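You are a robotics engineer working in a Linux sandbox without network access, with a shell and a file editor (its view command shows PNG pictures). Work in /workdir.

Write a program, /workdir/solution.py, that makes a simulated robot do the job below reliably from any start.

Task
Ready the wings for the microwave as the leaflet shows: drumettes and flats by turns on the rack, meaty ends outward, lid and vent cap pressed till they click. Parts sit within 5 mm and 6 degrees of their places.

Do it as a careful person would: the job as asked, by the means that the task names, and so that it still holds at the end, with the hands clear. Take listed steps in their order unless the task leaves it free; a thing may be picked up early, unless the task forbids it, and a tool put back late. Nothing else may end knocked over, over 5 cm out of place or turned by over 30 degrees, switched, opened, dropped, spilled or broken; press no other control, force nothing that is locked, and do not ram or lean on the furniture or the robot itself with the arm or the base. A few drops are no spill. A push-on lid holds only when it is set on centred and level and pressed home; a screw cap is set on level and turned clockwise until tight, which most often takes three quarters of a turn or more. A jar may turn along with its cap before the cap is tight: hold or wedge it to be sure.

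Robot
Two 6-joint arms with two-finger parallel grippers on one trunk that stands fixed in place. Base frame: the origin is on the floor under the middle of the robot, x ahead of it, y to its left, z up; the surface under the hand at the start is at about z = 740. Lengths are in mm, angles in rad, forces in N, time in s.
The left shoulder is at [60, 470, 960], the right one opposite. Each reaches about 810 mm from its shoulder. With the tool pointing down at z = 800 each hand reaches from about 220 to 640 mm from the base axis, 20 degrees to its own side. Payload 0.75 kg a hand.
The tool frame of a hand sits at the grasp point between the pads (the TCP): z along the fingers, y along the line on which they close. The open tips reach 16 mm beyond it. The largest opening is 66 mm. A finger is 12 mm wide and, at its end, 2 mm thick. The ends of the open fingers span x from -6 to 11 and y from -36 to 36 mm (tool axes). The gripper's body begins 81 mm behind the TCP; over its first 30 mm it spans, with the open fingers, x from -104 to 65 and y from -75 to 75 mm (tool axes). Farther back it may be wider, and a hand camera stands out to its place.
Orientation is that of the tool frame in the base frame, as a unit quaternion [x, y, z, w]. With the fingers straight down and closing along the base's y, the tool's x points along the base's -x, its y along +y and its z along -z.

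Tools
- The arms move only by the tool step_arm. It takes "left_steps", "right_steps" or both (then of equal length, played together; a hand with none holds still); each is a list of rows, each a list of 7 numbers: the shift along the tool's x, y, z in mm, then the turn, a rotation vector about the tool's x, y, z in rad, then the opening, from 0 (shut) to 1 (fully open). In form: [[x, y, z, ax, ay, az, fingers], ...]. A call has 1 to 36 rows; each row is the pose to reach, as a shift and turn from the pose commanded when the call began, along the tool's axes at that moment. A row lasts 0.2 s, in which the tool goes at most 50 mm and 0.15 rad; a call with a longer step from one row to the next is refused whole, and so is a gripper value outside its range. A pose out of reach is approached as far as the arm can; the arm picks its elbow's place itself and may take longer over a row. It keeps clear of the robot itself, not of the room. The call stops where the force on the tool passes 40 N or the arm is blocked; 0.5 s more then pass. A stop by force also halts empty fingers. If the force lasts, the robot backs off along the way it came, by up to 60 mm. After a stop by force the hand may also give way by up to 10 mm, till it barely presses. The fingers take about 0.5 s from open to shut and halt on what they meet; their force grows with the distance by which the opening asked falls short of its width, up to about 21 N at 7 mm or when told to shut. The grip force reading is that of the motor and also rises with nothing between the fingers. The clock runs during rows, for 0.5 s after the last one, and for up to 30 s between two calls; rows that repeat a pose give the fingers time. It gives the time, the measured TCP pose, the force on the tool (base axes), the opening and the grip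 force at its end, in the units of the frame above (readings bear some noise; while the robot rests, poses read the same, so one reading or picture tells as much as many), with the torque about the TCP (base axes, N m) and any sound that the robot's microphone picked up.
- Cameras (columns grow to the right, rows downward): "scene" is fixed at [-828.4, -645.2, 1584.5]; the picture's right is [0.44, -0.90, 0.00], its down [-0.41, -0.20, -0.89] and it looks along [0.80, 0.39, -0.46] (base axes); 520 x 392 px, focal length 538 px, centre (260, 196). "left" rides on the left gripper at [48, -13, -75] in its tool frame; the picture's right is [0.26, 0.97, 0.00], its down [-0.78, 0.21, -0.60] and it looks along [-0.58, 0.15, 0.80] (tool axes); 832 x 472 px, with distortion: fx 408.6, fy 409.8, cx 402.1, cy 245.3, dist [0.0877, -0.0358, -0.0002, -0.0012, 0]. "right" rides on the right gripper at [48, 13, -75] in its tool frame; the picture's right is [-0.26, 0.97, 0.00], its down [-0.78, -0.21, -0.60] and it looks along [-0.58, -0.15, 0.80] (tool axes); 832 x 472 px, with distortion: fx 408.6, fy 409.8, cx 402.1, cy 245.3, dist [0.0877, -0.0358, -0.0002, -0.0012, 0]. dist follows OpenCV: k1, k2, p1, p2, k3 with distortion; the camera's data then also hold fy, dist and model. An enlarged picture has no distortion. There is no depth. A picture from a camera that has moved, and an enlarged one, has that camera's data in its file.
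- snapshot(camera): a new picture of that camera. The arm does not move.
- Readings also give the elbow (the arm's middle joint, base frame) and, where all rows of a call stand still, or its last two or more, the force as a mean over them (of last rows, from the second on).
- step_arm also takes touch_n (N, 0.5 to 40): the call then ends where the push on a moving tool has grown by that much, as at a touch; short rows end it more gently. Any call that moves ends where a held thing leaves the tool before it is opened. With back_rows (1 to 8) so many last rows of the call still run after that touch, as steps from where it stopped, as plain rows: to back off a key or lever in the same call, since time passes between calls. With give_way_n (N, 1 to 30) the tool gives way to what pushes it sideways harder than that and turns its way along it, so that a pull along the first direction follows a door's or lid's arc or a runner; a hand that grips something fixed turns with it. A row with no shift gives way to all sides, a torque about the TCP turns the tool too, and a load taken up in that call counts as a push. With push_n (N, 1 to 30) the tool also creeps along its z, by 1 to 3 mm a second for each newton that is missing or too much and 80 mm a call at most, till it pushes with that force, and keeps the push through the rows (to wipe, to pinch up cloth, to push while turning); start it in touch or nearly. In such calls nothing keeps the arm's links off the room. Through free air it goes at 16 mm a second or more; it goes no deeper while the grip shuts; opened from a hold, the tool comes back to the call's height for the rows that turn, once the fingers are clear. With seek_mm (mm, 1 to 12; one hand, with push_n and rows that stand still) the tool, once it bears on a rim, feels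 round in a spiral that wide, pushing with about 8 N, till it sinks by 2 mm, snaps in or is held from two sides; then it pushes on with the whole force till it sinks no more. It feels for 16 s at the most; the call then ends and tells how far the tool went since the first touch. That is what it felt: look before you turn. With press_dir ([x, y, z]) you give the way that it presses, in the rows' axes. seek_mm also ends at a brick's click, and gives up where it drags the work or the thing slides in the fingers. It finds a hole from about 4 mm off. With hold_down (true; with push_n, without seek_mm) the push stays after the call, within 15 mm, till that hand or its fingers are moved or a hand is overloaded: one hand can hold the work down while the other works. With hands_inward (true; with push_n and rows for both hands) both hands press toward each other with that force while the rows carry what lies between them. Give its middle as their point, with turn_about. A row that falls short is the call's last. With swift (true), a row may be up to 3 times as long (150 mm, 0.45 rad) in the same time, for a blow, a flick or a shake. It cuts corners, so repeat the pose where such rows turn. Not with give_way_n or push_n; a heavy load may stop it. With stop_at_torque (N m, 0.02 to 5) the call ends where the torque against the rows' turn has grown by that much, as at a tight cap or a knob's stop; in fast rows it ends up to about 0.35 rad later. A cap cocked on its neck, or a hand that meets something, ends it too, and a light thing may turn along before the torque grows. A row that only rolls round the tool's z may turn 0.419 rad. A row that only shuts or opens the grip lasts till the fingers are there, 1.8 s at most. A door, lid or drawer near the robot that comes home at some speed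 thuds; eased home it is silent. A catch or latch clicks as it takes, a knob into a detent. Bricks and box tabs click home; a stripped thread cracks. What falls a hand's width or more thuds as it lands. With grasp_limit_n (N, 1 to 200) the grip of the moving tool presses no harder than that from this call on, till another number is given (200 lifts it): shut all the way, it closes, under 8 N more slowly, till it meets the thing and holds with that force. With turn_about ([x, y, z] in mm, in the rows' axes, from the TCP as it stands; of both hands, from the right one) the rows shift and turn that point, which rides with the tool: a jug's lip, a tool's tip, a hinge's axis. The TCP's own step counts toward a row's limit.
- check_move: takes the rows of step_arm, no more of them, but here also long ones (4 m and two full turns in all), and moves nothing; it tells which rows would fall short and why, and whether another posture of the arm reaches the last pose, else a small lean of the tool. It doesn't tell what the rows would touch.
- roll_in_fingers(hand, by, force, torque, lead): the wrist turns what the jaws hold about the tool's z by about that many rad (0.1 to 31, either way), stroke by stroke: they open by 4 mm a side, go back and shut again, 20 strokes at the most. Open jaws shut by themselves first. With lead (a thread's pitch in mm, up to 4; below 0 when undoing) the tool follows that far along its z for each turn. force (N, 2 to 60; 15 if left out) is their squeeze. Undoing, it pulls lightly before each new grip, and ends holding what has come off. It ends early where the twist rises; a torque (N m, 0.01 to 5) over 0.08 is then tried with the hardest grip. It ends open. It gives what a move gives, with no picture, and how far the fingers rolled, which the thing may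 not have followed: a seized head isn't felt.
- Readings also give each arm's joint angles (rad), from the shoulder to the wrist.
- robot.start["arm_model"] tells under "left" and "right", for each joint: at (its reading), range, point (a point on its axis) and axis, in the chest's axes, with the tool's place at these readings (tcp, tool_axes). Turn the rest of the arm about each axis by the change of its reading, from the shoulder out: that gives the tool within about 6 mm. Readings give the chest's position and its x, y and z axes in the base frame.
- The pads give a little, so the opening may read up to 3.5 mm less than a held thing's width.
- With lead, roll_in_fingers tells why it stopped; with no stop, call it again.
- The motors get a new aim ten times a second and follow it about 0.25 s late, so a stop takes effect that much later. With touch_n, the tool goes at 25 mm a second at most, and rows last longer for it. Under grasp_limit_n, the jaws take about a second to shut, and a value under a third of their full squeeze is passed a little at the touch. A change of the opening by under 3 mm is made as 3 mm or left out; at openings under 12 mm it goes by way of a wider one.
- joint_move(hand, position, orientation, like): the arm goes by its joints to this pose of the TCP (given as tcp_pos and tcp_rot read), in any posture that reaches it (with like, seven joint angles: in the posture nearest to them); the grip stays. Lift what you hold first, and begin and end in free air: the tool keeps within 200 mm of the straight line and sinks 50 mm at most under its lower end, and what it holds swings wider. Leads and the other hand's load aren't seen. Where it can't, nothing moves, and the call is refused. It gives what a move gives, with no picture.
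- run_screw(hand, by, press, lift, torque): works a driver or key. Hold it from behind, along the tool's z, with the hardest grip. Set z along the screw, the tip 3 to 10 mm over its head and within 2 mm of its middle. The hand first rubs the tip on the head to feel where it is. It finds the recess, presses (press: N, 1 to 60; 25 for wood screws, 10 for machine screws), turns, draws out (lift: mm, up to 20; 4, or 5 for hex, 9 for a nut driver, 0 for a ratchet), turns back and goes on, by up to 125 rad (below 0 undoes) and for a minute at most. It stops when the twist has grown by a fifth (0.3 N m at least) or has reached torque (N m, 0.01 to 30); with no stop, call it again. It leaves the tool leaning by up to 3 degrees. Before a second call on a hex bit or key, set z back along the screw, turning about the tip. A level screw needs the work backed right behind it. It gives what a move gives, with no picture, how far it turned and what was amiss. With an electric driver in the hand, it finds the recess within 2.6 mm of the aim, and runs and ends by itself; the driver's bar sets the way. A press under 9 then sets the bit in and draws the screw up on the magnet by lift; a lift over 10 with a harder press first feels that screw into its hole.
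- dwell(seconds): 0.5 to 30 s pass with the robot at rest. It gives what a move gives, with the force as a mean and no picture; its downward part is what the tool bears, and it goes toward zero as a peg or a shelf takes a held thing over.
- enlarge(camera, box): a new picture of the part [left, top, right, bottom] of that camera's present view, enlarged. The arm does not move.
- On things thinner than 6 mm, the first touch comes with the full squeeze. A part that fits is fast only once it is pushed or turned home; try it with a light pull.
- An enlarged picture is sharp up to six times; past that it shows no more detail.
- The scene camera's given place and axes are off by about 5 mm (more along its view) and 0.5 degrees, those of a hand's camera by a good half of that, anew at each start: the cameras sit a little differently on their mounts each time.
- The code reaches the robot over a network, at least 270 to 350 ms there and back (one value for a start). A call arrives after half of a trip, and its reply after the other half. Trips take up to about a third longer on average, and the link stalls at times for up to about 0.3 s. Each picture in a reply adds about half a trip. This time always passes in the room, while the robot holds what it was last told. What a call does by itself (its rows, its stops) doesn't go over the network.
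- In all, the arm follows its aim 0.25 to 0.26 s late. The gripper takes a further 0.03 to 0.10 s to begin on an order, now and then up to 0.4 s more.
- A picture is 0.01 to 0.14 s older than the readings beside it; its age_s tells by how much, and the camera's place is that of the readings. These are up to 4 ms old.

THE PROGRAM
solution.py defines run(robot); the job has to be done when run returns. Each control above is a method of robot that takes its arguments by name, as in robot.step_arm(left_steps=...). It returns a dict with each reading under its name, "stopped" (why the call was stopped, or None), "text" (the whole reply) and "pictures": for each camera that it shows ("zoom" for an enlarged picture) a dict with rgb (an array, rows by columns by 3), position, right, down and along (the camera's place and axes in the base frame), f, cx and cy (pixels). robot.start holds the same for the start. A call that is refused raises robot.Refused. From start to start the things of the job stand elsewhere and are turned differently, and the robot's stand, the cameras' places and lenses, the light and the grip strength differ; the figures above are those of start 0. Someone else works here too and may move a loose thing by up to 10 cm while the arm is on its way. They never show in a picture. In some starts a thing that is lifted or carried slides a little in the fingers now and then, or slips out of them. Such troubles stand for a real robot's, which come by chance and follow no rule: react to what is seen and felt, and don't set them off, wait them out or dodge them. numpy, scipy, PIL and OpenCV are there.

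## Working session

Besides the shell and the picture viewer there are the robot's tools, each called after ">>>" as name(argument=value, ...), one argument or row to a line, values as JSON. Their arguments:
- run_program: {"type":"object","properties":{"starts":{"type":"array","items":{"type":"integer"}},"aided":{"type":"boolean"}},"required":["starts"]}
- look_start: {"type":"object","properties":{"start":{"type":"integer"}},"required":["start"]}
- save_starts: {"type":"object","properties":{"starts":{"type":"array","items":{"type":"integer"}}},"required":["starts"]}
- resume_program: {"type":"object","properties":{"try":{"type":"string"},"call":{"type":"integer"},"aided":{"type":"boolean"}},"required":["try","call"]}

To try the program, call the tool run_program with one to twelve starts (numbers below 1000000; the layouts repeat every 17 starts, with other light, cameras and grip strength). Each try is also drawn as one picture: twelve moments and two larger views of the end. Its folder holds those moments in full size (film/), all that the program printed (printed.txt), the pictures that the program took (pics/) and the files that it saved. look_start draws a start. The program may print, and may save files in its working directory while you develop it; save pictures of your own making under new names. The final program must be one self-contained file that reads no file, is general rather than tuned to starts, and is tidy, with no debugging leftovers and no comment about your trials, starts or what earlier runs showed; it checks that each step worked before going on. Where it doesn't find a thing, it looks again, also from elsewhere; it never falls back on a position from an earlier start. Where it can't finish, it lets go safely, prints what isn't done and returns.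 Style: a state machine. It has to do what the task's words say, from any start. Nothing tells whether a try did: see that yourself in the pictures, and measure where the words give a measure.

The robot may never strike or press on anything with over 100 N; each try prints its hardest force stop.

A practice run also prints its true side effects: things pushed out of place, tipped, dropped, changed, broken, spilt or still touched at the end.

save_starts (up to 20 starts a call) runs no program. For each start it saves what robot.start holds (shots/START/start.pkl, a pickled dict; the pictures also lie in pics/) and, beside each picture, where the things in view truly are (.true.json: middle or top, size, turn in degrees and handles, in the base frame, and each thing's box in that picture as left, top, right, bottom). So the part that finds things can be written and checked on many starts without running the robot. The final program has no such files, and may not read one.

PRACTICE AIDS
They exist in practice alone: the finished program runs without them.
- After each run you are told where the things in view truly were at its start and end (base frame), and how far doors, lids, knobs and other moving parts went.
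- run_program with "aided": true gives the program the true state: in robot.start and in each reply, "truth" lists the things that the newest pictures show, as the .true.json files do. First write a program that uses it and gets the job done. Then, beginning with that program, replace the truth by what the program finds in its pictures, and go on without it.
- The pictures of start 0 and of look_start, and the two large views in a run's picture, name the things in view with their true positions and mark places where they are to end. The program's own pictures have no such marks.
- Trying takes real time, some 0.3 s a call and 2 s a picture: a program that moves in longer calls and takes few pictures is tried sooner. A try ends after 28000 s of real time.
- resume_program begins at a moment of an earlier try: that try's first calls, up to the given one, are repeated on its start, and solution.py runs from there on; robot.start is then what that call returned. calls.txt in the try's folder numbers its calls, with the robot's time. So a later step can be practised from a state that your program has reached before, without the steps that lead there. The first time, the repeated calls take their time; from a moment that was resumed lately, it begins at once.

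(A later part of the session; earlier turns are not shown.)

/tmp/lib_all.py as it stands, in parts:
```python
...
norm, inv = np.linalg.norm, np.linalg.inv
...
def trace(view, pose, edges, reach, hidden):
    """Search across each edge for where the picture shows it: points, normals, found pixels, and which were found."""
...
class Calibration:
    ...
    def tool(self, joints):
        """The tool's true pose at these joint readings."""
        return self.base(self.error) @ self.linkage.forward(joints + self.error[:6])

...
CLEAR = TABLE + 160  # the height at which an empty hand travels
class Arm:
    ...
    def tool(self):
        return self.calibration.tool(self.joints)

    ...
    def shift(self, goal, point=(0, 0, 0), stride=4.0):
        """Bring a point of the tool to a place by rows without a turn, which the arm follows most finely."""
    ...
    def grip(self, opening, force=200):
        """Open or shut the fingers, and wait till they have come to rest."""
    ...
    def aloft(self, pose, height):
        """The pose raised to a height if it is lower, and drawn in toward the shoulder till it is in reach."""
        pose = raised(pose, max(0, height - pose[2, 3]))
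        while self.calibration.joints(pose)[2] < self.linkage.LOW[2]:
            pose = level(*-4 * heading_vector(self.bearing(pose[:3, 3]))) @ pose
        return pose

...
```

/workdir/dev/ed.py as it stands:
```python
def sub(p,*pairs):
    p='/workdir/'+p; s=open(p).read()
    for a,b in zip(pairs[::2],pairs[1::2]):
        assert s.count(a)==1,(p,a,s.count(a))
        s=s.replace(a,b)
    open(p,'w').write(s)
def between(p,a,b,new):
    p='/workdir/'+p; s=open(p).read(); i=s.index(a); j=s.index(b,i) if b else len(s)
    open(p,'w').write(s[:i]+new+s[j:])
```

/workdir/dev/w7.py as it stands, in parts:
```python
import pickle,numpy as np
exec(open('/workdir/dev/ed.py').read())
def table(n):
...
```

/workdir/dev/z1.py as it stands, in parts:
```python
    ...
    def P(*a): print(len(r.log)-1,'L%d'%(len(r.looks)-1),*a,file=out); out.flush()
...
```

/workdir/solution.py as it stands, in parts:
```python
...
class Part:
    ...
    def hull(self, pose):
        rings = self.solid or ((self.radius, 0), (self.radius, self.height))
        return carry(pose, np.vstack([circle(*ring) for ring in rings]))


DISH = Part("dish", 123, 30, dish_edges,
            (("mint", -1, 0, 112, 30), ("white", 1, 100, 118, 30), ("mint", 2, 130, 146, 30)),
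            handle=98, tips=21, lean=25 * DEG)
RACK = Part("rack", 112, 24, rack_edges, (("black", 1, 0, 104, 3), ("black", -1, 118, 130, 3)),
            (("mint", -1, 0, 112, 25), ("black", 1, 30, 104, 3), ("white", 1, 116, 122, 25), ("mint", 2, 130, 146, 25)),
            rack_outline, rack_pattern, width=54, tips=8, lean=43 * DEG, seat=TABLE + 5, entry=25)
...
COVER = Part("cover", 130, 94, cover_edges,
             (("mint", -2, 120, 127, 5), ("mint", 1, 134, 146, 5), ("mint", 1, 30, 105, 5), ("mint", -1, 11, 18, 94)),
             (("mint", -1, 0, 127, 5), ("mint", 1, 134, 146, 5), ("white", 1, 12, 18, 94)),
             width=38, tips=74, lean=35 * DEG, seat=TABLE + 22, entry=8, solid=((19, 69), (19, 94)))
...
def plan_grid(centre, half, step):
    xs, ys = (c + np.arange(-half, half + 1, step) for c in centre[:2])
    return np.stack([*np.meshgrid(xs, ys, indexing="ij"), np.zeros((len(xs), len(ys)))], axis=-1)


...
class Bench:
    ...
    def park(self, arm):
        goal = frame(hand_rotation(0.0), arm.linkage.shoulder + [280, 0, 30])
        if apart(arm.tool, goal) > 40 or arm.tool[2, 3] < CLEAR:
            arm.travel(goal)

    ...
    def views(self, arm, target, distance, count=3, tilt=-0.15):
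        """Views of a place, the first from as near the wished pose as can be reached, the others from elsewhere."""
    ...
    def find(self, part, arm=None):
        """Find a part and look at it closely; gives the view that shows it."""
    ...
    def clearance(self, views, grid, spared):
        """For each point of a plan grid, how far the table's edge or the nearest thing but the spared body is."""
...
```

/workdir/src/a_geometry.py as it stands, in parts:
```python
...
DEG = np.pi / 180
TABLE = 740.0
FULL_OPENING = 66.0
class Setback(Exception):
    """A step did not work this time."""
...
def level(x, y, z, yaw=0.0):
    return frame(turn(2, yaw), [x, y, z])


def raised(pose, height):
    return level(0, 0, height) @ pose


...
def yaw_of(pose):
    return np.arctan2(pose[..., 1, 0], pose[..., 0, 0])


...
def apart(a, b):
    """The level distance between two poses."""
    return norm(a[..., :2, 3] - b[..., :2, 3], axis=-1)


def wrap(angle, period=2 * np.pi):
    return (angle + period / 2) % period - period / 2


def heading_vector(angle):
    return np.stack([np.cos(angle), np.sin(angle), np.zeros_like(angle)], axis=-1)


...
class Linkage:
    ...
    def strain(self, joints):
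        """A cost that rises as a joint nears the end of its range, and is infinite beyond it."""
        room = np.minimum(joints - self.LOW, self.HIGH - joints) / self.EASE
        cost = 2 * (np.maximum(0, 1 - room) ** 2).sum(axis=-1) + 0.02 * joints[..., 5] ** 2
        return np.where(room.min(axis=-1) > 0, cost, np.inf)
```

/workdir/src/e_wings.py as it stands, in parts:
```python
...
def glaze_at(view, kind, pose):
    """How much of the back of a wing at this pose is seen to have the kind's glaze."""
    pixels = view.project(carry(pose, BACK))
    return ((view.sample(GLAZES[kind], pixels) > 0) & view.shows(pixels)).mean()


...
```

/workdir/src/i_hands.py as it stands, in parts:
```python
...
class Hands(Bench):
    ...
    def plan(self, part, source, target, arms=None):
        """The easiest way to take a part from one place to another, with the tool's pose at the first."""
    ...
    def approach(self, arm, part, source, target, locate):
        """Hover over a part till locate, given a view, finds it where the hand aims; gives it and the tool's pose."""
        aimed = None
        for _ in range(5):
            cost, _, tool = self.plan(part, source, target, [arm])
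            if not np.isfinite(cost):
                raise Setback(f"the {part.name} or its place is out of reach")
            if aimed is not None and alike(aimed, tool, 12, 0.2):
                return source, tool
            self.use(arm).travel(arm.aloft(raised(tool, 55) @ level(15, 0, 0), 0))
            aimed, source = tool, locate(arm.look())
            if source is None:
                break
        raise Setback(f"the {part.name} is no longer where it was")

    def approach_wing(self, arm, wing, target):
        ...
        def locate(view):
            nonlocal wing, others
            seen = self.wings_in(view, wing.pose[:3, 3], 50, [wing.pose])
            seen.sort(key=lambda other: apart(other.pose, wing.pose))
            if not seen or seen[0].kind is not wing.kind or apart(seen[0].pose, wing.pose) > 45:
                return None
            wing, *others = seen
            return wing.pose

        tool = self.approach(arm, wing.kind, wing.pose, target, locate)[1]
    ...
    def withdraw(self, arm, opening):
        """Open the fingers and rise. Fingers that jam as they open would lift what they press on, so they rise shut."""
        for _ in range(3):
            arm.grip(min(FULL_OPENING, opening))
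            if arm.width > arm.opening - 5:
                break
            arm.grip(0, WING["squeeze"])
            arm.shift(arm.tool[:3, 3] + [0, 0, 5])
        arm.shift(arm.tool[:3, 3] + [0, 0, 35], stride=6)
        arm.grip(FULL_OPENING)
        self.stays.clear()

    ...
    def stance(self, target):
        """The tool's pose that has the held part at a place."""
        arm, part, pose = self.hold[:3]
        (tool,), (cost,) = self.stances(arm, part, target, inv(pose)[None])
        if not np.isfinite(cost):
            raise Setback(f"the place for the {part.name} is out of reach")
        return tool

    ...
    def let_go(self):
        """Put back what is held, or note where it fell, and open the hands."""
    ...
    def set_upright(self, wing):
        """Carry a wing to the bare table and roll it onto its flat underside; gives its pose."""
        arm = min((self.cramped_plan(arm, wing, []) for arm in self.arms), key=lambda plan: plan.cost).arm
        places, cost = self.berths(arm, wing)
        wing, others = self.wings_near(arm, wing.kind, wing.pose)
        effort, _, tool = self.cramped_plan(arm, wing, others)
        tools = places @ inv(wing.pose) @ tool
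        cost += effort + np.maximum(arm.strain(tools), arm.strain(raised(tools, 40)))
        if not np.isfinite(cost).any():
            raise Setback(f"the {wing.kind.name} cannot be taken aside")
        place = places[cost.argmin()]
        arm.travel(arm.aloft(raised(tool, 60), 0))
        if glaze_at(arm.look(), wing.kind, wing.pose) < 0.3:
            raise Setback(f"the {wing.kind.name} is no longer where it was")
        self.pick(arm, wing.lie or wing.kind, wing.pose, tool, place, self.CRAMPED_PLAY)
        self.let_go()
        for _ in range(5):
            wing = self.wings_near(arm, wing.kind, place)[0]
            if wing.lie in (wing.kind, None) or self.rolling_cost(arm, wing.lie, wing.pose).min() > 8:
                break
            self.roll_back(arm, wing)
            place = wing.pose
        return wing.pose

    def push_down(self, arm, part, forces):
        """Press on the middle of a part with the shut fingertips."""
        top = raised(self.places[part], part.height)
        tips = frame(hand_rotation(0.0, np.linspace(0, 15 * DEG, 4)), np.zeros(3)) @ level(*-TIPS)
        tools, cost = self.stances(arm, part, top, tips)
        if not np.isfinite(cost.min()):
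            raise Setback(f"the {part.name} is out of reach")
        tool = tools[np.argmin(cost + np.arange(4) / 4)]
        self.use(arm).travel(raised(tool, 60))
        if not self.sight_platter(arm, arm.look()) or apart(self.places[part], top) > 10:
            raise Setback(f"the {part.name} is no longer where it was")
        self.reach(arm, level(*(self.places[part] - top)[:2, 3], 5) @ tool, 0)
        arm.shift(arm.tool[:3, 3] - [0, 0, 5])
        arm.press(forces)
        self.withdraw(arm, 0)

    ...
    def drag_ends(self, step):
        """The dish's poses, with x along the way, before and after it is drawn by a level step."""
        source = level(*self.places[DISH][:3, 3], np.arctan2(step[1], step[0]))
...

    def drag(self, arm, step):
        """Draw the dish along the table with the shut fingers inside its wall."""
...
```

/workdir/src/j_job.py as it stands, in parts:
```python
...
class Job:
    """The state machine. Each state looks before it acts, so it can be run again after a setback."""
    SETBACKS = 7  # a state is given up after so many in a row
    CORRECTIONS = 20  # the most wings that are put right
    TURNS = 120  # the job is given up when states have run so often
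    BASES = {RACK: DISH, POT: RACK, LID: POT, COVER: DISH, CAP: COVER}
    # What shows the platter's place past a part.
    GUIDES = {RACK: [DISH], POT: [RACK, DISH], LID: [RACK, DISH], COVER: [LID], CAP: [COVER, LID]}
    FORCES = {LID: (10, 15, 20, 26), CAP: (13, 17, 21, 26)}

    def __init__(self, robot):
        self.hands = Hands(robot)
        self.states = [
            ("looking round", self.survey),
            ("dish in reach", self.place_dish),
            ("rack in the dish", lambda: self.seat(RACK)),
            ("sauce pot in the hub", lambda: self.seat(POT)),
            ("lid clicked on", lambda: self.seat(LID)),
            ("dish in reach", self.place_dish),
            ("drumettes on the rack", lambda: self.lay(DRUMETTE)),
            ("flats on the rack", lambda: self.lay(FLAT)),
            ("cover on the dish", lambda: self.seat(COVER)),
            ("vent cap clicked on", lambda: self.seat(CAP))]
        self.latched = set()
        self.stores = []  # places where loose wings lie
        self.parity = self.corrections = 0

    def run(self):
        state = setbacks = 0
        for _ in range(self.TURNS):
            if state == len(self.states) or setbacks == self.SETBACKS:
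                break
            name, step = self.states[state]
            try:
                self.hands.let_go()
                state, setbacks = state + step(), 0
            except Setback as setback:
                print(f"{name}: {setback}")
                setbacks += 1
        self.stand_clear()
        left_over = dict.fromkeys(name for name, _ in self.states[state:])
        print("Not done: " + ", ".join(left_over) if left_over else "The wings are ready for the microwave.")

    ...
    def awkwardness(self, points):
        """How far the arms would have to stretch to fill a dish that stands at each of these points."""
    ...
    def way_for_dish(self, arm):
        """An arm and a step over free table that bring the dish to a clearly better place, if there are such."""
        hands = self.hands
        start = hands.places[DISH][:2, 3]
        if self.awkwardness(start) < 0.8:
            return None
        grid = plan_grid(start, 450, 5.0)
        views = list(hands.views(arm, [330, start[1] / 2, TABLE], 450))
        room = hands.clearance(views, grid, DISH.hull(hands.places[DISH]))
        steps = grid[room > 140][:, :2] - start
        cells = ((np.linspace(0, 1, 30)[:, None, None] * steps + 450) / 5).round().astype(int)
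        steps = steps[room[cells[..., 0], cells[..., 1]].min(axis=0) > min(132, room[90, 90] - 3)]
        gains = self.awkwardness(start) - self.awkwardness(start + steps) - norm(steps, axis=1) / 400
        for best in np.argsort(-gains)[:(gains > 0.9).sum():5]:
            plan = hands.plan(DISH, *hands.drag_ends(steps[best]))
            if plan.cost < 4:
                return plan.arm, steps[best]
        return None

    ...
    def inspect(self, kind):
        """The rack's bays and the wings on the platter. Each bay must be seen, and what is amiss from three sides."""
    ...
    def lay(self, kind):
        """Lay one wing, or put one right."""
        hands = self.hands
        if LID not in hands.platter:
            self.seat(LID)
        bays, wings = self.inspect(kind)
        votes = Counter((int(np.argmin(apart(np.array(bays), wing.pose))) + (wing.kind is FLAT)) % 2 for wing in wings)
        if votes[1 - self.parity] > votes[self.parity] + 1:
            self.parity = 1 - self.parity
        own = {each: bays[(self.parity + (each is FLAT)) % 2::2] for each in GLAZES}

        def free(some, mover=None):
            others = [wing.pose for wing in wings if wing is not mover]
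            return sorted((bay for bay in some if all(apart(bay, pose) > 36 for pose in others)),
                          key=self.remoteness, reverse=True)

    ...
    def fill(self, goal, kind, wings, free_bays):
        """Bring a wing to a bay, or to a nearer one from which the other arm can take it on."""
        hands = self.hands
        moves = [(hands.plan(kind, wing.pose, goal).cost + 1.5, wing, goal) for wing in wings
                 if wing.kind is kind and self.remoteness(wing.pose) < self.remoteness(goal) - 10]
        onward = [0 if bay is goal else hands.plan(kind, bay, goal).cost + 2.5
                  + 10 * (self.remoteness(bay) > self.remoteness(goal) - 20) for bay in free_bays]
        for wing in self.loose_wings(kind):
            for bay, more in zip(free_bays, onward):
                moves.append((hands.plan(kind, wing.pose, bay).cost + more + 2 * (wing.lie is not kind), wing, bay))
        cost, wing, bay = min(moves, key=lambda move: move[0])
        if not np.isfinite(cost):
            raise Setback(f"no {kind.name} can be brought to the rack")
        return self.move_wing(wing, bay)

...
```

```bash
cd /workdir; cat > /tmp/e.py <<'E'
exec(open('/workdir/dev/ed.py').read())
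sub('src/i_hands.py','''            if not seen or seen[0].kind is not wing.kind or apart(seen[0].pose, wing.pose) > 45:
                return None
            wing, *others = seen
            return wing.pose
''','''            if seen and seen[0].kind is wing.kind and apart(seen[0].pose, wing.pose) < 45:
                wing, *others = seen
            elif glaze_at(view, wing.kind, wing.pose) > 0.3:
                wing = wing._replace(lie=None)
            else:
                return None
            return wing.pose
''','''        arm.shift(arm.tool[:3, 3] + [0, 0, 35], stride=6)
        arm.grip(FULL_OPENING)
''','''        if arm.tool[2, 3] < CLEAR - 35 or np.isfinite(arm.strain(raised(arm.tool, 35))):
            arm.shift(arm.aloft(raised(arm.tool, 35), 0)[:3, 3], stride=6)
        arm.grip(FULL_OPENING)
''')
sub('src/j_job.py','SETBACKS = 7 ','SETBACKS = 10 ')
E
python3 /tmp/e.py; cat src/a_geometry.py src/e_wings.py
```

```text
"""Assemble the microwave wing platter as its leaflet shows.

Order: dish, rack, sauce pot, lid, drumettes, flats, cover, vent cap.
Lengths are in mm and angles in rad. A pose is a 4 x 4 matrix in the base frame.
"""
import itertools
import re
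from collections import Counter, namedtuple
from contextlib import suppress
from dataclasses import dataclass, replace

import cv2
import numpy as np
from scipy.ndimage import distance_transform_edt, map_coordinates
from scipy.optimize import least_squares
from scipy.spatial.transform import Rotation

norm, inv = np.linalg.norm, np.linalg.inv
DEG = np.pi / 180
TABLE = 740.0
FULL_OPENING = 66.0


class Setback(Exception):
    """A step did not work this time."""


def options(*ranges):
    """Every combination of the ranges' values, one array for each range."""
    return np.array(list(itertools.product(*ranges)), float).T


# ---------------------------------------------------------------- poses

def turn(axis, angle):
    """Rotation matrices about the x, y or z axis (0, 1, 2)."""
    i, j = (axis + 1) % 3, (axis + 2) % 3
    m = np.zeros(np.shape(angle) + (3, 3))
    m[..., axis, axis] = 1
    m[..., i, i] = m[..., j, j] = np.cos(angle)
    m[..., j, i] = np.sin(angle)
    m[..., i, j] = -np.sin(angle)
    return m


def frame(rot, pos):
    pose = np.zeros(np.broadcast_shapes(np.shape(rot)[:-2], np.shape(pos)[:-1]) + (4, 4))
    pose[..., :3, :3], pose[..., :3, 3], pose[..., 3, 3] = rot, pos, 1
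    return pose


def level(x, y, z, yaw=0.0):
    return frame(turn(2, yaw), [x, y, z])


def raised(pose, height):
    return level(0, 0, height) @ pose


def nudged(pose, step):
    """The pose shifted by step[:3] and turned about its own origin by step[3:] (base axes)."""
    return frame(Rotation.from_rotvec(step[3:]).as_matrix() @ pose[:3, :3], pose[:3, 3] + step[:3])


def gap(a, b):
    """The step that nudges pose a to pose b."""
    twist = Rotation.from_matrix(b[..., :3, :3] @ np.swapaxes(a[..., :3, :3], -1, -2)).as_rotvec()
    return np.concatenate([b[..., :3, 3] - a[..., :3, 3], twist], axis=-1)


def alike(a, b, distance, angle):
    step = gap(a, b)
    return norm(step[:3]) < distance and norm(step[3:]) < angle


def carry(pose, points):
    """Points given in the frame of a pose, or of each of several poses, in the base frame."""
    origin = pose[:3, 3] if pose.ndim == 2 else pose[..., None, :3, 3]
    return np.asarray(points, float) @ np.swapaxes(pose[..., :3, :3], -1, -2) + origin


def yaw_of(pose):
    return np.arctan2(pose[..., 1, 0], pose[..., 0, 0])


def tilt_of(pose):
    return np.arccos(min(1.0, pose[2, 2]))


def heading_of(tool):
    """The direction that a hand's camera faces."""
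    return np.arctan2(-tool[..., 0, 1], tool[..., 1, 1])


def apart(a, b):
    """The level distance between two poses."""
    return norm(a[..., :2, 3] - b[..., :2, 3], axis=-1)


def wrap(angle, period=2 * np.pi):
    return (angle + period / 2) % period - period / 2


def heading_vector(angle):
    return np.stack([np.cos(angle), np.sin(angle), np.zeros_like(angle)], axis=-1)


def circle(radius, z, count=48):
    return radius * heading_vector(np.arange(count) * 2 * np.pi / count) + [0, 0, z]


def hand_rotation(heading, tilt=0.0, roll=0.0):
    """Fingers down with the camera facing the heading, then swung toward it by tilt and to its left by roll."""
    return turn(2, heading) @ turn(1, -tilt) @ turn(0, roll) @ np.diag([-1.0, 1.0, -1.0])


class Linkage:
    """Kinematics of an arm. Joints: waist, shoulder, elbow, forearm roll, wrist pitch, wrist roll."""
    LOW = np.array([-2.0, -0.9, 0.22, -1.6, 0.25, -3.0])
    HIGH = np.array([2.0, 1.405, 2.5, 1.6, 2.15, 3.0])
    EASE = np.array([0.2, 0.14, 0.4, 0.3, 0.2, 0.3])
    FLANGE = turn(1, np.pi / 2)

    def __init__(self, start, side):
        model = start["arm_model"][side]
        shoulder, elbow, wrist = np.array(model["point"])[[1, 3, 5]]
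        self.shoulder = np.array(start["chest position"]) + shoulder @ np.array(start["chest axes"])
        self.upper, self.fore, self.hand = norm(elbow - shoulder), norm(wrist - elbow), norm(model["tcp"] - wrist)

    def forward(self, joints):
        q = np.moveaxis(joints, -1, 0)
        upper = turn(2, q[0]) @ turn(1, q[1] - np.pi / 2)
        fore = upper @ turn(1, q[2])
        rot = fore @ turn(0, q[3]) @ turn(1, q[4]) @ turn(0, q[5]) @ self.FLANGE
        wrist = self.shoulder + self.upper * upper[..., 0] + self.fore * fore[..., 0]
        return frame(rot, wrist + self.hand * rot[..., 2])

    def wrist(self, pose):
        return pose[..., :3, 3] - self.hand * pose[..., :3, 2] - self.shoulder

    def inverse(self, pose):
        """Joint angles for tool poses; out of reach, the elbow comes out straight."""
        x, y, z = np.moveaxis(self.wrist(pose), -1, 0)
        bend = (x * x + y * y + z * z - self.upper ** 2 - self.fore ** 2) / (2 * self.upper * self.fore)
        elbow = np.arccos(np.clip(bend, -1, 1))
        waist = np.arctan2(y, x)
        shoulder = np.arctan2(np.hypot(x, y), z) - np.arctan2(self.fore * np.sin(elbow),
                                                              self.upper + self.fore * np.cos(elbow))
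        fore = turn(2, waist) @ turn(1, shoulder + elbow - np.pi / 2)
        m = np.swapaxes(fore, -1, -2) @ pose[..., :3, :3] @ self.FLANGE.T
        return np.stack([waist, shoulder, elbow, np.arctan2(m[..., 1, 0], -m[..., 2, 0]),
                         np.arccos(np.clip(m[..., 0, 0], -1, 1)), np.arctan2(m[..., 0, 1], m[..., 0, 2])], axis=-1)

    def way(self, first, last, shares):
        """Postures between two others, along which the wrist's reach and the tool's height change evenly."""
        shares = np.r_[0, 1, shares]
        joints = first + np.outer(shares, last - first)
        poses = self.forward(joints)
        now = np.column_stack([norm(self.wrist(poses)[:, :2], axis=1), poses[:, 2, 3]])
        out, up = (now[0] + np.outer(shares, now[1] - now[0]) - now).T
        poses[:, :3, 3] += out[:, None] * heading_vector(joints[:, 0]) + np.outer(up, [0, 0, 1])
        return self.inverse(poses[2:])

    def strain(self, joints):
        """A cost that rises as a joint nears the end of its range, and is infinite beyond it."""
        room = np.minimum(joints - self.LOW, self.HIGH - joints) / self.EASE
        cost = 2 * (np.maximum(0, 1 - room) ** 2).sum(axis=-1) + 0.02 * joints[..., 5] ** 2
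        return np.where(room.min(axis=-1) > 0, cost, np.inf)


# ---------------------------------------------------------------- the wings' shapes

def wing_mesh(table):
    """Each line is a cross-section: its x, the height of its middle, and its radius in sixteen directions."""
    rows = np.array(table.split(), float).reshape(-1, 18)
    spokes = np.roll(circle(1, 0, 16), 1, axis=1)
    mesh = np.insert(rows[:, :2], 1, 0, axis=1)[:, None] + rows[:, 2:, None] * spokes
    return np.maximum(mesh, [-np.inf, -np.inf, 0])


# The meaty end of a wing lies at -x; its origin is in the middle of its flat underside.
DRUMETTE_MESH = wing_mesh("""
    -36.5 14.0  2.0  1.0  1.0  1.0  1.0  1.0  1.0  1.3  2.2  4.1  7.1  9.9 11.0  9.0  6.6  3.9
    -35.3 14.2  6.3  4.6  3.6  3.3  3.4  3.9  4.5  5.2  6.3  7.6  9.4 11.4 13.0 11.7 10.6  8.8
    -32.7 14.7  9.3  8.5  8.1  7.7  7.7  8.2  8.3  9.3 11.1 13.3 13.7 13.9 15.0 15.3 13.3 11.0
    -29.0 15.4 14.0 14.9 14.3 12.5 12.5 14.1 13.0 12.3 13.3 15.7 15.8 15.9 17.3 18.3 17.2 14.6
    -24.0 16.3 16.2 15.3 14.4 13.4 13.5 15.1 15.2 13.9 14.4 16.6 17.2 17.9 19.0 19.8 19.6 18.4
    -18.0 16.7 16.8 16.3 16.5 16.9 18.0 17.3 17.3 15.9 14.9 15.9 17.7 18.4 19.2 20.0 20.2 19.3
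    -12.0 15.8 15.4 16.3 17.1 17.5 18.9 18.6 17.9 16.7 17.1 17.8 17.1 16.9 18.4 19.3 18.3 16.8
     -6.0 14.9 14.4 15.7 15.7 15.6 17.1 16.3 16.4 14.7 14.7 16.3 16.1 15.8 17.2 18.3 17.1 15.1
      0.0 14.0 11.8 12.5 13.7 13.4 14.7 14.7 14.0 12.3 12.0 12.1 13.2 14.6 15.3 16.0 15.3 12.8
      6.0 12.8  9.8  9.2  9.9 10.8 11.7 11.9 12.0 10.6 10.6 10.8 10.9 10.8 11.5 12.6 11.8 10.3
     12.0 11.6  8.1  8.6  8.6  8.8  8.2  8.5  9.1  8.2  8.1  8.7  9.6 10.7 10.9  9.7 10.2  8.7
     18.0 10.4  6.2  6.5  7.1  7.3  8.0  7.3  7.3  7.4  7.5  8.1  9.2  9.6  9.6  9.2  9.0  7.1
     24.0 10.0  7.3  7.5  8.3  8.5  8.2  7.8  7.6  7.0  7.2  7.6  8.1  7.9  8.4  9.2  8.3  7.5
     29.0 10.0  9.9 10.7 12.3 14.6 13.1 12.8 11.7  9.5  9.4 10.0  9.7  9.8  9.7 10.8 10.5  9.6
     32.6 10.0  9.0  9.6 10.5 12.4 12.3 11.0 10.6  8.9  8.7  9.5  9.6  9.3 10.2 11.1 10.2  9.0
     35.1 10.0  5.7  6.0  6.6  7.6  8.6  8.1  8.1  6.8  6.3  6.8  7.4  8.3  9.3 10.3  8.2  6.3
     36.2 10.0  2.5  2.4  2.7  3.5  4.5  4.8  4.7  3.8  3.5  3.9  5.2  6.8  8.5  8.0  5.4  3.4""")
FLAT_MESH = wing_mesh("""
    -37.4  9.0  1.0  1.0  1.0  1.0  1.0  1.7  2.9  4.4  5.6  5.3  4.5  4.0  3.6  3.0  2.1  1.3
    -36.0  9.2  3.8  3.4  3.2  3.0  3.0  3.5  4.8  6.9  8.3  8.1  7.8  8.1  7.4  6.6  6.0  4.7
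    -33.0  9.9  7.4  6.9  7.0  6.7  6.0  5.8  6.3  7.4  8.9  9.5 10.1 11.0 10.7  9.9  9.8  8.9
    -29.0 10.9 10.7 10.7 10.6 10.4 10.1  9.4  9.1  9.7 11.2 12.4 13.6 13.8 13.4 13.0 12.5 11.1
    -24.0 12.1 13.1 14.1 13.6 12.8 13.0 12.5 11.4 11.3 11.7 14.0 15.6 15.8 15.1 14.1 13.0 12.6
    -18.0 13.2 14.9 15.8 16.3 15.8 16.3 16.4 14.0 13.2 13.7 15.3 16.5 16.6 16.0 15.2 14.4 14.3
    -12.0 13.8 17.1 16.3 16.3 16.8 17.2 17.1 15.1 14.6 15.8 16.0 16.4 16.8 16.8 16.7 16.6 16.8
     -6.0 14.4 16.2 16.9 15.8 15.7 16.0 16.3 15.4 15.1 16.5 16.0 16.7 17.6 17.8 17.6 16.9 16.3
      0.0 15.0 15.7 16.6 17.0 17.2 16.3 15.0 14.7 15.6 16.8 16.3 17.9 18.7 18.8 18.4 17.3 16.6
      6.0 14.7 15.0 15.4 17.1 17.6 16.8 15.4 15.8 16.4 16.2 17.3 18.0 19.0 19.4 19.4 18.6 16.6
     12.0 14.4 15.2 13.8 13.5 14.1 14.4 14.9 14.1 13.9 14.9 16.2 18.2 19.0 19.2 19.1 18.0 16.9
     18.0 14.1 16.1 14.1 13.2 12.4 12.0 11.8 12.0 12.5 14.4 15.6 17.1 17.8 18.0 18.0 17.5 16.5
     24.0 13.3 13.9 13.3 12.3 11.7 11.5 11.8 12.1 12.1 13.7 14.9 15.8 15.9 16.1 16.0 15.3 13.9
     29.0 12.4 11.8 10.8 10.8 10.8 10.3 10.2 10.7 10.9 12.0 13.5 14.3 13.3 13.9 14.5 14.4 12.3
     32.5 11.7  8.8  7.6  7.3  7.2  6.8  6.7  7.1  7.9  9.2 11.1 11.9 11.8 12.3 12.9 12.4 10.5
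     35.0 11.2  5.4  3.7  3.0  2.7  2.7  2.7  2.9  3.6  5.0  7.4  9.7 10.0 10.6 11.5 10.3  7.9
     36.0 11.0  2.1  1.0  1.0  1.0  1.0  1.0  1.0  1.0  2.4  4.9  7.6  8.6  9.8 10.0  7.5  4.5""")

WING = dict(roughness=0.8, squeeze=5, tips=11, seat=TABLE + 9, entry=9)
DRUMETTE = Part("drumette", 37, 34, lambda eye: [body_edge(eye, DRUMETTE_MESH)], handle=-16, width=33, **WING)
FLAT = Part("flat", 37, 31, lambda eye: [body_edge(eye, FLAT_MESH)], handle=-4, width=32, **WING)
GLAZES = {DRUMETTE: "barbecue", FLAT: "honey"}
MESHES = {DRUMETTE: DRUMETTE_MESH, FLAT: FLAT_MESH}
BACK = options(range(-26, 11, 4), (-4, 0, 4), [20]).T  # points on the meat of either kind
PAN_FLOOR = TABLE + 4
RAILS = RACK.seat + 11  # the top of the rails on either side of a bay


def rolled(kind, roll, pitch):
    """A wing that has rolled off its flat underside, as a part of its own."""
    mesh = MESHES[kind] @ (turn(1, pitch) @ turn(0, roll)).T
    held = mesh[np.argmin(abs(mesh[:, 0, 0] - kind.handle))]
    mesh -= [0, (held[:, 1].min() + held[:, 1].max()) / 2, mesh[..., 2].min()]
    part = replace(kind, edges=lambda eye: [body_edge(eye, mesh)], roll=roll)
    MESHES[part] = mesh
    return part


# The ways in which a wing can come to rest: upright, or with a roll and a pitch (in degrees).
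LIES = {kind: [kind] + [rolled(kind, roll * DEG, pitch * DEG) for roll, pitch in rests] for kind, rests in (
    (DRUMETTE, ((-41, 4), (53, 4), (-98, 5), (89, 8))),
    (FLAT, ((-48, -4), (68, 3), (-104, 3), (105, 0), (-135, 14), (154, 4))))}

# The wings' places in the frame of the rack.
BAYS = [level(0, 0, 0, k * np.pi / 4) @ level(71, 0, WING["seat"] - RACK.seat, np.pi) for k in range(8)]

# lie: None where none fits, as for a wing that leans on something. share: how much of its outline fits the picture.
# sure: how much better it fits than it would the other way round.
Wing = namedtuple("Wing", "kind lie pose share sure")
GOOD_SHARE = 0.62
WING_SPACING = 27  # sightings that are nearer to each other show one wing


def depth_in(wing, points):
    """How deep points lie in a wing, seen from above."""
    mesh = MESHES[wing.lie or wing.kind]
    x, y, z = np.moveaxis(carry(inv(wing.pose), points), -1, 0)
    low, high = (np.interp(x, mesh[:, 0, 0], side) for side in (mesh[..., 1].min(axis=1), mesh[..., 1].max(axis=1)))
    return np.min([y - low, high - y, wing.kind.radius - abs(x), wing.kind.height - z], axis=0)


def glaze_at(view, kind, pose):
    """How much of the back of a wing at this pose is seen to have the kind's glaze."""
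    pixels = view.project(carry(pose, BACK))
    return ((view.sample(GLAZES[kind], pixels) > 0) & view.shows(pixels)).mean()


def seen_empty(view, bay):
    """Whether a bay is in plain view with no wing in it."""
    shown = view.shows(view.project(carry(bay, BACK))).mean()
    return shown > 0.65 and sum(glaze_at(view, kind, bay) for kind in GLAZES) < 0.15


def wing_guesses(view, kind, centre, span, foot):
    """For each oval of the kind's glaze within span of the centre, the two ways in which a wing may lie there."""
    grid, around = plan_grid(centre, span + 50, 2.0), plan_grid((0, 0), 50, 2.0)
    glaze = plan_view(view, GLAZES[kind], grid, foot + 17).astype(np.float32)
    glaze = cv2.morphologyEx(np.sign(glaze), cv2.MORPH_CLOSE, np.ones((3, 3)))
    yaws, scores = np.arange(24) * np.pi / 24, []
    for yaw in yaws:
        size = norm((around @ turn(2, yaw))[..., :2] / [35 + 0.4 * kind.handle, 15], axis=-1)
        oval, rim = size < 1, abs(size - 1.3) < 0.15
        scores.append(cv2.filter2D(glaze, -1, oval / oval.sum() - 0.5 * rim / rim.sum()))
    score, yaw = np.max(scores, axis=0), yaws[np.argmax(scores, axis=0)]
    score[norm(grid[..., :2] - centre[:2], axis=-1) > span + 12] = 0
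    while score.max() > 0.75:
        best = np.unravel_index(np.argmax(score), score.shape)
        yield [level(*grid[best][:2], foot, yaw[best] + way) @ level(-0.6 * kind.handle, 0, 0) for way in (0, np.pi)]
        score[norm((grid - grid[best]) @ turn(2, yaw[best]) / [50, WING_SPACING, 1], axis=-1) < 1] = 0


def fit_wing(view, kind, guesses, hidden):
    """The wing at one of two guesses. It is taken to be upright unless another lie fits clearly better."""
    wings = [Wing(kind, None, guesses[0], 0.0, 0.0)]
    for lie in LIES[kind]:
        rocking = 0.06 if lie.roll else 0.03
        worse, better = sorted((fit_part(view, lie, guess, [6, 6, 1.5, rocking, rocking, 0.25], hidden)
                                for guess in guesses), key=lambda fit: fit.share)
        share = better.share - 0.1 * bool(lie.roll)
        if share > 0.42 and better.count > 25:
            pose = set_down(view, lie, better.pose, guesses[0][2, 3])
            wings.append(Wing(kind, lie, pose, share, better.share - worse.share))
            if share > GOOD_SHARE:
                break
    return max(wings, key=lambda wing: wing.share)


def consensus(sightings):
    """One wing for each cluster of sightings: the mean of those that agree with the best supported one."""
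    def agreeing(wing):
        return [other for other in sightings if other.lie is wing.lie and alike(wing.pose, other.pose, 10, 0.3)]

    wings = []
    for wing in sorted(sightings, key=lambda wing: -sum(w.share ** 3 + w.sure / 4 for w in agreeing(wing))):
        if all(apart(wing.pose, other.pose) > WING_SPACING for other in wings):
            step = np.mean([gap(wing.pose, other.pose) for other in agreeing(wing)], axis=0)
            wings.append(wing._replace(pose=nudged(wing.pose, step)))
    return wings
```

```bash
cd /workdir; cat > /tmp/e.py <<'E'
exec(open('/workdir/dev/ed.py').read())
sub('src/i_hands.py','''        if arm.tool[2, 3] < CLEAR - 35 or np.isfinite(arm.strain(raised(arm.tool, 35))):
            arm.shift(arm.aloft(raised(arm.tool, 35), 0)[:3, 3], stride=6)
''','''        arm.shift(arm.aloft(raised(arm.tool, 35), 0)[:3, 3], stride=6)
''')
E
python3 /tmp/e.py; cat > dev/wk.py <<'E'
import pickle,glob,sys,numpy as np,re
for d in sorted(glob.glob('/workdir/runs/'+sys.argv[1]+'*')):
    try: log,looks=pickle.load(open(d+'/log.pkl','rb')); tr=open(d+'/trace.txt').read().split('\n')
    except Exception: continue
    st=[(int(l.split()[0]),l.split('STATE ')[1].split(' cpu')[0]) for l in tr if 'STATE' in l]
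    last={}; ev=[]; shut=[]
    for i,(n,k,r) in enumerate(log):
        if min(r.get('left_gripper_width',66),r.get('right_gripper_width',66))<60: shut.append((i,[np.array(r[h+'_tcp_pos']) for h in ('left','right') if r.get(h+'_gripper_width',66)<60]))
        for t in r.get('truth') or []:
            if 'wing flat' in t['name'] or 'drumette' in t['name']: continue
            p=np.array(t['centre'])
            if t['name'] in last:
                j,q=last[t['name']]
                if np.linalg.norm((p-q)[:2])>20 and abs(p[2]-q[2])<3 and p[2]<800:
                    touched=any(j<=c<=i and any(np.linalg.norm(x[:2]-q[:2])<130 and x[2]<(790 if 'dish' in t['name'] else 860) for x in xs) for c,xs in shut)
                    if not touched: ev.append('%s %.0f @%d-%d(%s)'%(t['name'].split()[-1],np.linalg.norm(p-q),j,i,([s for c,s in st if c<=i] or ['-'])[-1][:9]))
            last[t['name']]=(i,p)
    print(d[-11:],'; '.join(ev)[:200])
E
python3 dev/wk.py '0[23][0-5]'; sed -n 75,115p src/d_parts.py
```

```text
/020_start0 
/021_start1 
021_start12 
021_start14 
/021_start8 
022_start14 
022_start19 
022_start20 
022_start21 
022_start22 pot 45 @292-293(sauce pot); pot 44 @293-294(sauce pot)
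022_start23 
024_start21 dish 61 @103-104(dish in r); dish 23 @104-105(dish in r)
024_start22 
024_start24 
024_start26 dish 40 @104-105(dish in r)
024_start27 
024_start28 
025_start22 
025_start30 
025_start32 
025_start33 
025_start39 
025_start47 
030_start33 dish 160 @0-1(-)
031_start22 
031_start30 
031_start33 rack 52 @171-172(rack in t)
031_start39 
032_start22 
032_start33 
032_start39 
032_start41 
    outline: object = None  # the edges that do not depend on how it is turned, where these are not all
    pattern: object = None  # tells how well its eightfold pattern lies on a picture
    roughness: float = 0.25
    handle: float = 0.0  # where along its x it is held
    width: float = 0.0  # across the handle
    squeeze: float = 200.0  # the most that the fingers may press on it, in N
    tips: float = 0.0  # height of the fingertips that hold it
    lean: float = 0.0  # the most that the hand may tilt on it
    seat: float = TABLE  # height of its foot in the finished platter
    entry: float = 0.0  # how far above the seat it enters what takes it
    roll: float = 0.0  # how far it has rolled over about its x
    solid: tuple = ()  # the rings (radius, height) that bound what is opaque of it, where that is not all

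    def hull(self, pose):
        rings = self.solid or ((self.radius, 0), (self.radius, self.height))
        return carry(pose, np.vstack([circle(*ring) for ring in rings]))


DISH = Part("dish", 123, 30, dish_edges,
            (("mint", -1, 0, 112, 30), ("white", 1, 100, 118, 30), ("mint", 2, 130, 146, 30)),
            handle=98, tips=21, lean=25 * DEG)
RACK = Part("rack", 112, 24, rack_edges, (("black", 1, 0, 104, 3), ("black", -1, 118, 130, 3)),
            (("mint", -1, 0, 112, 25), ("black", 1, 30, 104, 3), ("white", 1, 116, 122, 25), ("mint", 2, 130, 146, 25)),
            rack_outline, rack_pattern, width=54, tips=8, lean=43 * DEG, seat=TABLE + 5, entry=25)
POT = Part("pot", 23, 48, pot_edges, (("sauce", 2, 0, 12, 38), ("white", 1, 20, 24, 48), ("sauce", -1, 27, 40, 38)),
           width=46, tips=28, lean=30 * DEG, seat=TABLE + 9, entry=20)
LID = Part("lid", 26.5, 23, lid_edges, (("lime", 1, 0, 24, 10), ("lime", -1, 32, 42, 10)),
           width=18, tips=11.5, lean=25 * DEG, seat=TABLE + 50, entry=7, solid=((26.5, 0), (26.5, 9), (9, 23)))
COVER = Part("cover", 130, 94, cover_edges,
             (("mint", -2, 120, 127, 5), ("mint", 1, 134, 146, 5), ("mint", 1, 30, 105, 5), ("mint", -1, 11, 18, 94)),
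             (("mint", -1, 0, 127, 5), ("mint", 1, 134, 146, 5), ("white", 1, 12, 18, 94)),
             width=38, tips=74, lean=35 * DEG, seat=TABLE + 22, entry=8, solid=((19, 69), (19, 94)))
CAP = Part("cap", 23, 17, cap_edges, (("scarlet", 1, 0, 21, 16), ("scarlet", -1, 32, 42, 16)), (),
           cap_outline, cap_pattern, width=46, tips=3, lean=25 * DEG, seat=TABLE + 105, entry=11)


def plan_grid(centre, half, step):
    xs, ys = (c + np.arange(-half, half + 1, step) for c in centre[:2])
    return np.stack([*np.meshgrid(xs, ys, indexing="ij"), np.zeros((len(xs), len(ys)))], axis=-1)
```

```bash
cd /workdir; grep -n "out of reach\|can be brought\|cannot be taken" src/*.py; cat > /tmp/e.py <<'E'
exec(open('/workdir/dev/ed.py').read())
sub('src/a_geometry.py','''    """A step did not work this time."""
''','''    """A step did not work this time."""


class OutOfReach(Setback):
    """No arm can do a step where the things now stand."""
''')
sub('src/i_hands.py','raise Setback(f"the {part.name} or its place is out of reach")','raise OutOfReach(f"the {part.name} or its place is out of reach")',
 'raise Setback(f"the place for the {part.name} is out of reach")','raise OutOfReach(f"the place for the {part.name} is out of reach")',
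 'raise Setback(f"the {part.name} is out of reach")','raise OutOfReach(f"the {part.name} is out of reach")',
 'raise Setback(f"the {wing.kind.name} cannot be taken aside")','raise OutOfReach(f"the {wing.kind.name} cannot be taken aside")')
sub('src/j_job.py','raise Setback(f"no {kind.name} can be brought to the rack")','raise OutOfReach(f"no {kind.name} can be brought to the rack")',
'''        state = setbacks = 0
        for _ in range(self.TURNS):
            if state == len(self.states) or setbacks == self.SETBACKS:
                break
            name, step = self.states[state]
            try:
                self.hands.let_go()
                state, setbacks = state + step(), 0
            except Setback as setback:
                print(f"{name}: {setback}")
                setbacks += 1
''','''        state, setbacks = 0, Counter()
        for _ in range(self.TURNS):
            if state == len(self.states) or setbacks[state] == self.SETBACKS:
                break
            name, step = self.states[state]
            try:
                self.hands.let_go()
                done = step()
                setbacks[state] = 0
                state += done
            except Setback as setback:
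                print(f"{name}: {setback}")
                setbacks[state] += 1
                if isinstance(setback, OutOfReach) and COVER not in self.hands.platter:
                    state = min(state, self.BEFORE_WINGS)
''','''    TURNS = 120  # the job is given up when states have run so often
''','''    TURNS = 120  # the job is given up when states have run so often
    BEFORE_WINGS = 5  # the state to go back to when the dish may have been moved out of reach
''','''        self.parity = self.corrections = 0
''','''        self.loaded = False  # whether wings lie on the rack
        self.parity = self.corrections = 0
''','''        steps = grid[room > 140][:, :2] - start
''','''        steps = grid[room > 140][:, :2] - start
        if self.loaded:  # the fingers have to go down between two bays
            askew = wrap(np.arctan2(steps[:, 1], steps[:, 0]) - yaw_of(hands.places[RACK]), np.pi / 4)
            steps = steps[abs(askew) > 18 * DEG]
''','''        bays, wings = self.inspect(kind)
''','''        bays, wings = self.inspect(kind)
        self.loaded = bool(wings)
''')
E
python3 /tmp/e.py; sed -n 1,3p dev/z1.py; cat > /tmp/inj8.py <<'E'

def inject(r,J,H,P):
    rng=np.random.default_rng(int(abs(r.start['left_tcp_pos'][0]*10+r.start['right_tcp_pos'][1]*1000))); lay=Job.lay; n=[0]; when=rng.integers(2,7)
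    def f(s,kind):
        n[0]+=1
        if n[0]==when:
            arm=H.right; H.find(DISH,arm); start=H.places[DISH][:2,3]; grid=plan_grid(start,450,5.0)
            room=H.clearance(list(H.views(arm,[450,start[1]/2,TABLE],450)),grid,DISH.hull(H.places[DISH]))
            best=[]
            for k in range(8):
                for d in (60,80,100):
                    st=d*heading_vector(yaw_of(H.places[RACK])+(k+.5)*np.pi/4)[:2]; c=((st+450)/5).round().astype(int); pl=H.plan(DISH,*H.drag_ends(st))
                    if room[c[0],c[1]]>130 and np.isfinite(pl.cost): best.append((J.awkwardness(start+st),k,d,st,pl.arm))
            if best:
                a,k,d,st,arm=max(best,key=lambda b:b[:3]); P('INJECTED DRAG',st,a); print('drag',st,a); H.drag(arm,st); H.park(arm)
                H.places.update({p:level(*-st,0)@H.places[p] for p in H.platter})
        return lay(s,kind)
    Job.lay=f
E
cat /tmp/inj8.py dev/z1.py > dev/z8.py; dev/mk.sh z8.py; python3 -c "import ast;ast.parse(open('solution.py').read())"
```

```text
src/a_geometry.py:142:        """Joint angles for tool poses; out of reach, the elbow comes out straight."""
src/g_arm.py:47:        if self.reply["stopped"] or "out of reach" in self.reply["text"]:
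src/g_arm.py:49:            raise Setback(f"the {self.side} arm stopped: {self.reply['stopped'] or 'out of reach'}")
src/i_hands.py:98:                raise Setback(f"the {part.name} or its place is out of reach")
src/i_hands.py:185:            raise Setback(f"the place for the {part.name} is out of reach")
src/i_hands.py:320:            raise Setback(f"the {wing.kind.name} cannot be taken aside")
src/i_hands.py:341:            raise Setback(f"the {part.name} is out of reach")
src/j_job.py:253:            raise Setback(f"no {kind.name} can be brought to the rack")
def tline(r,part,pose):
    t=tru(r,part,pose[:3,3]) if part in MESHES else tru(r,part)
    if t is None: return 'no truth'
1966 solution.py
```

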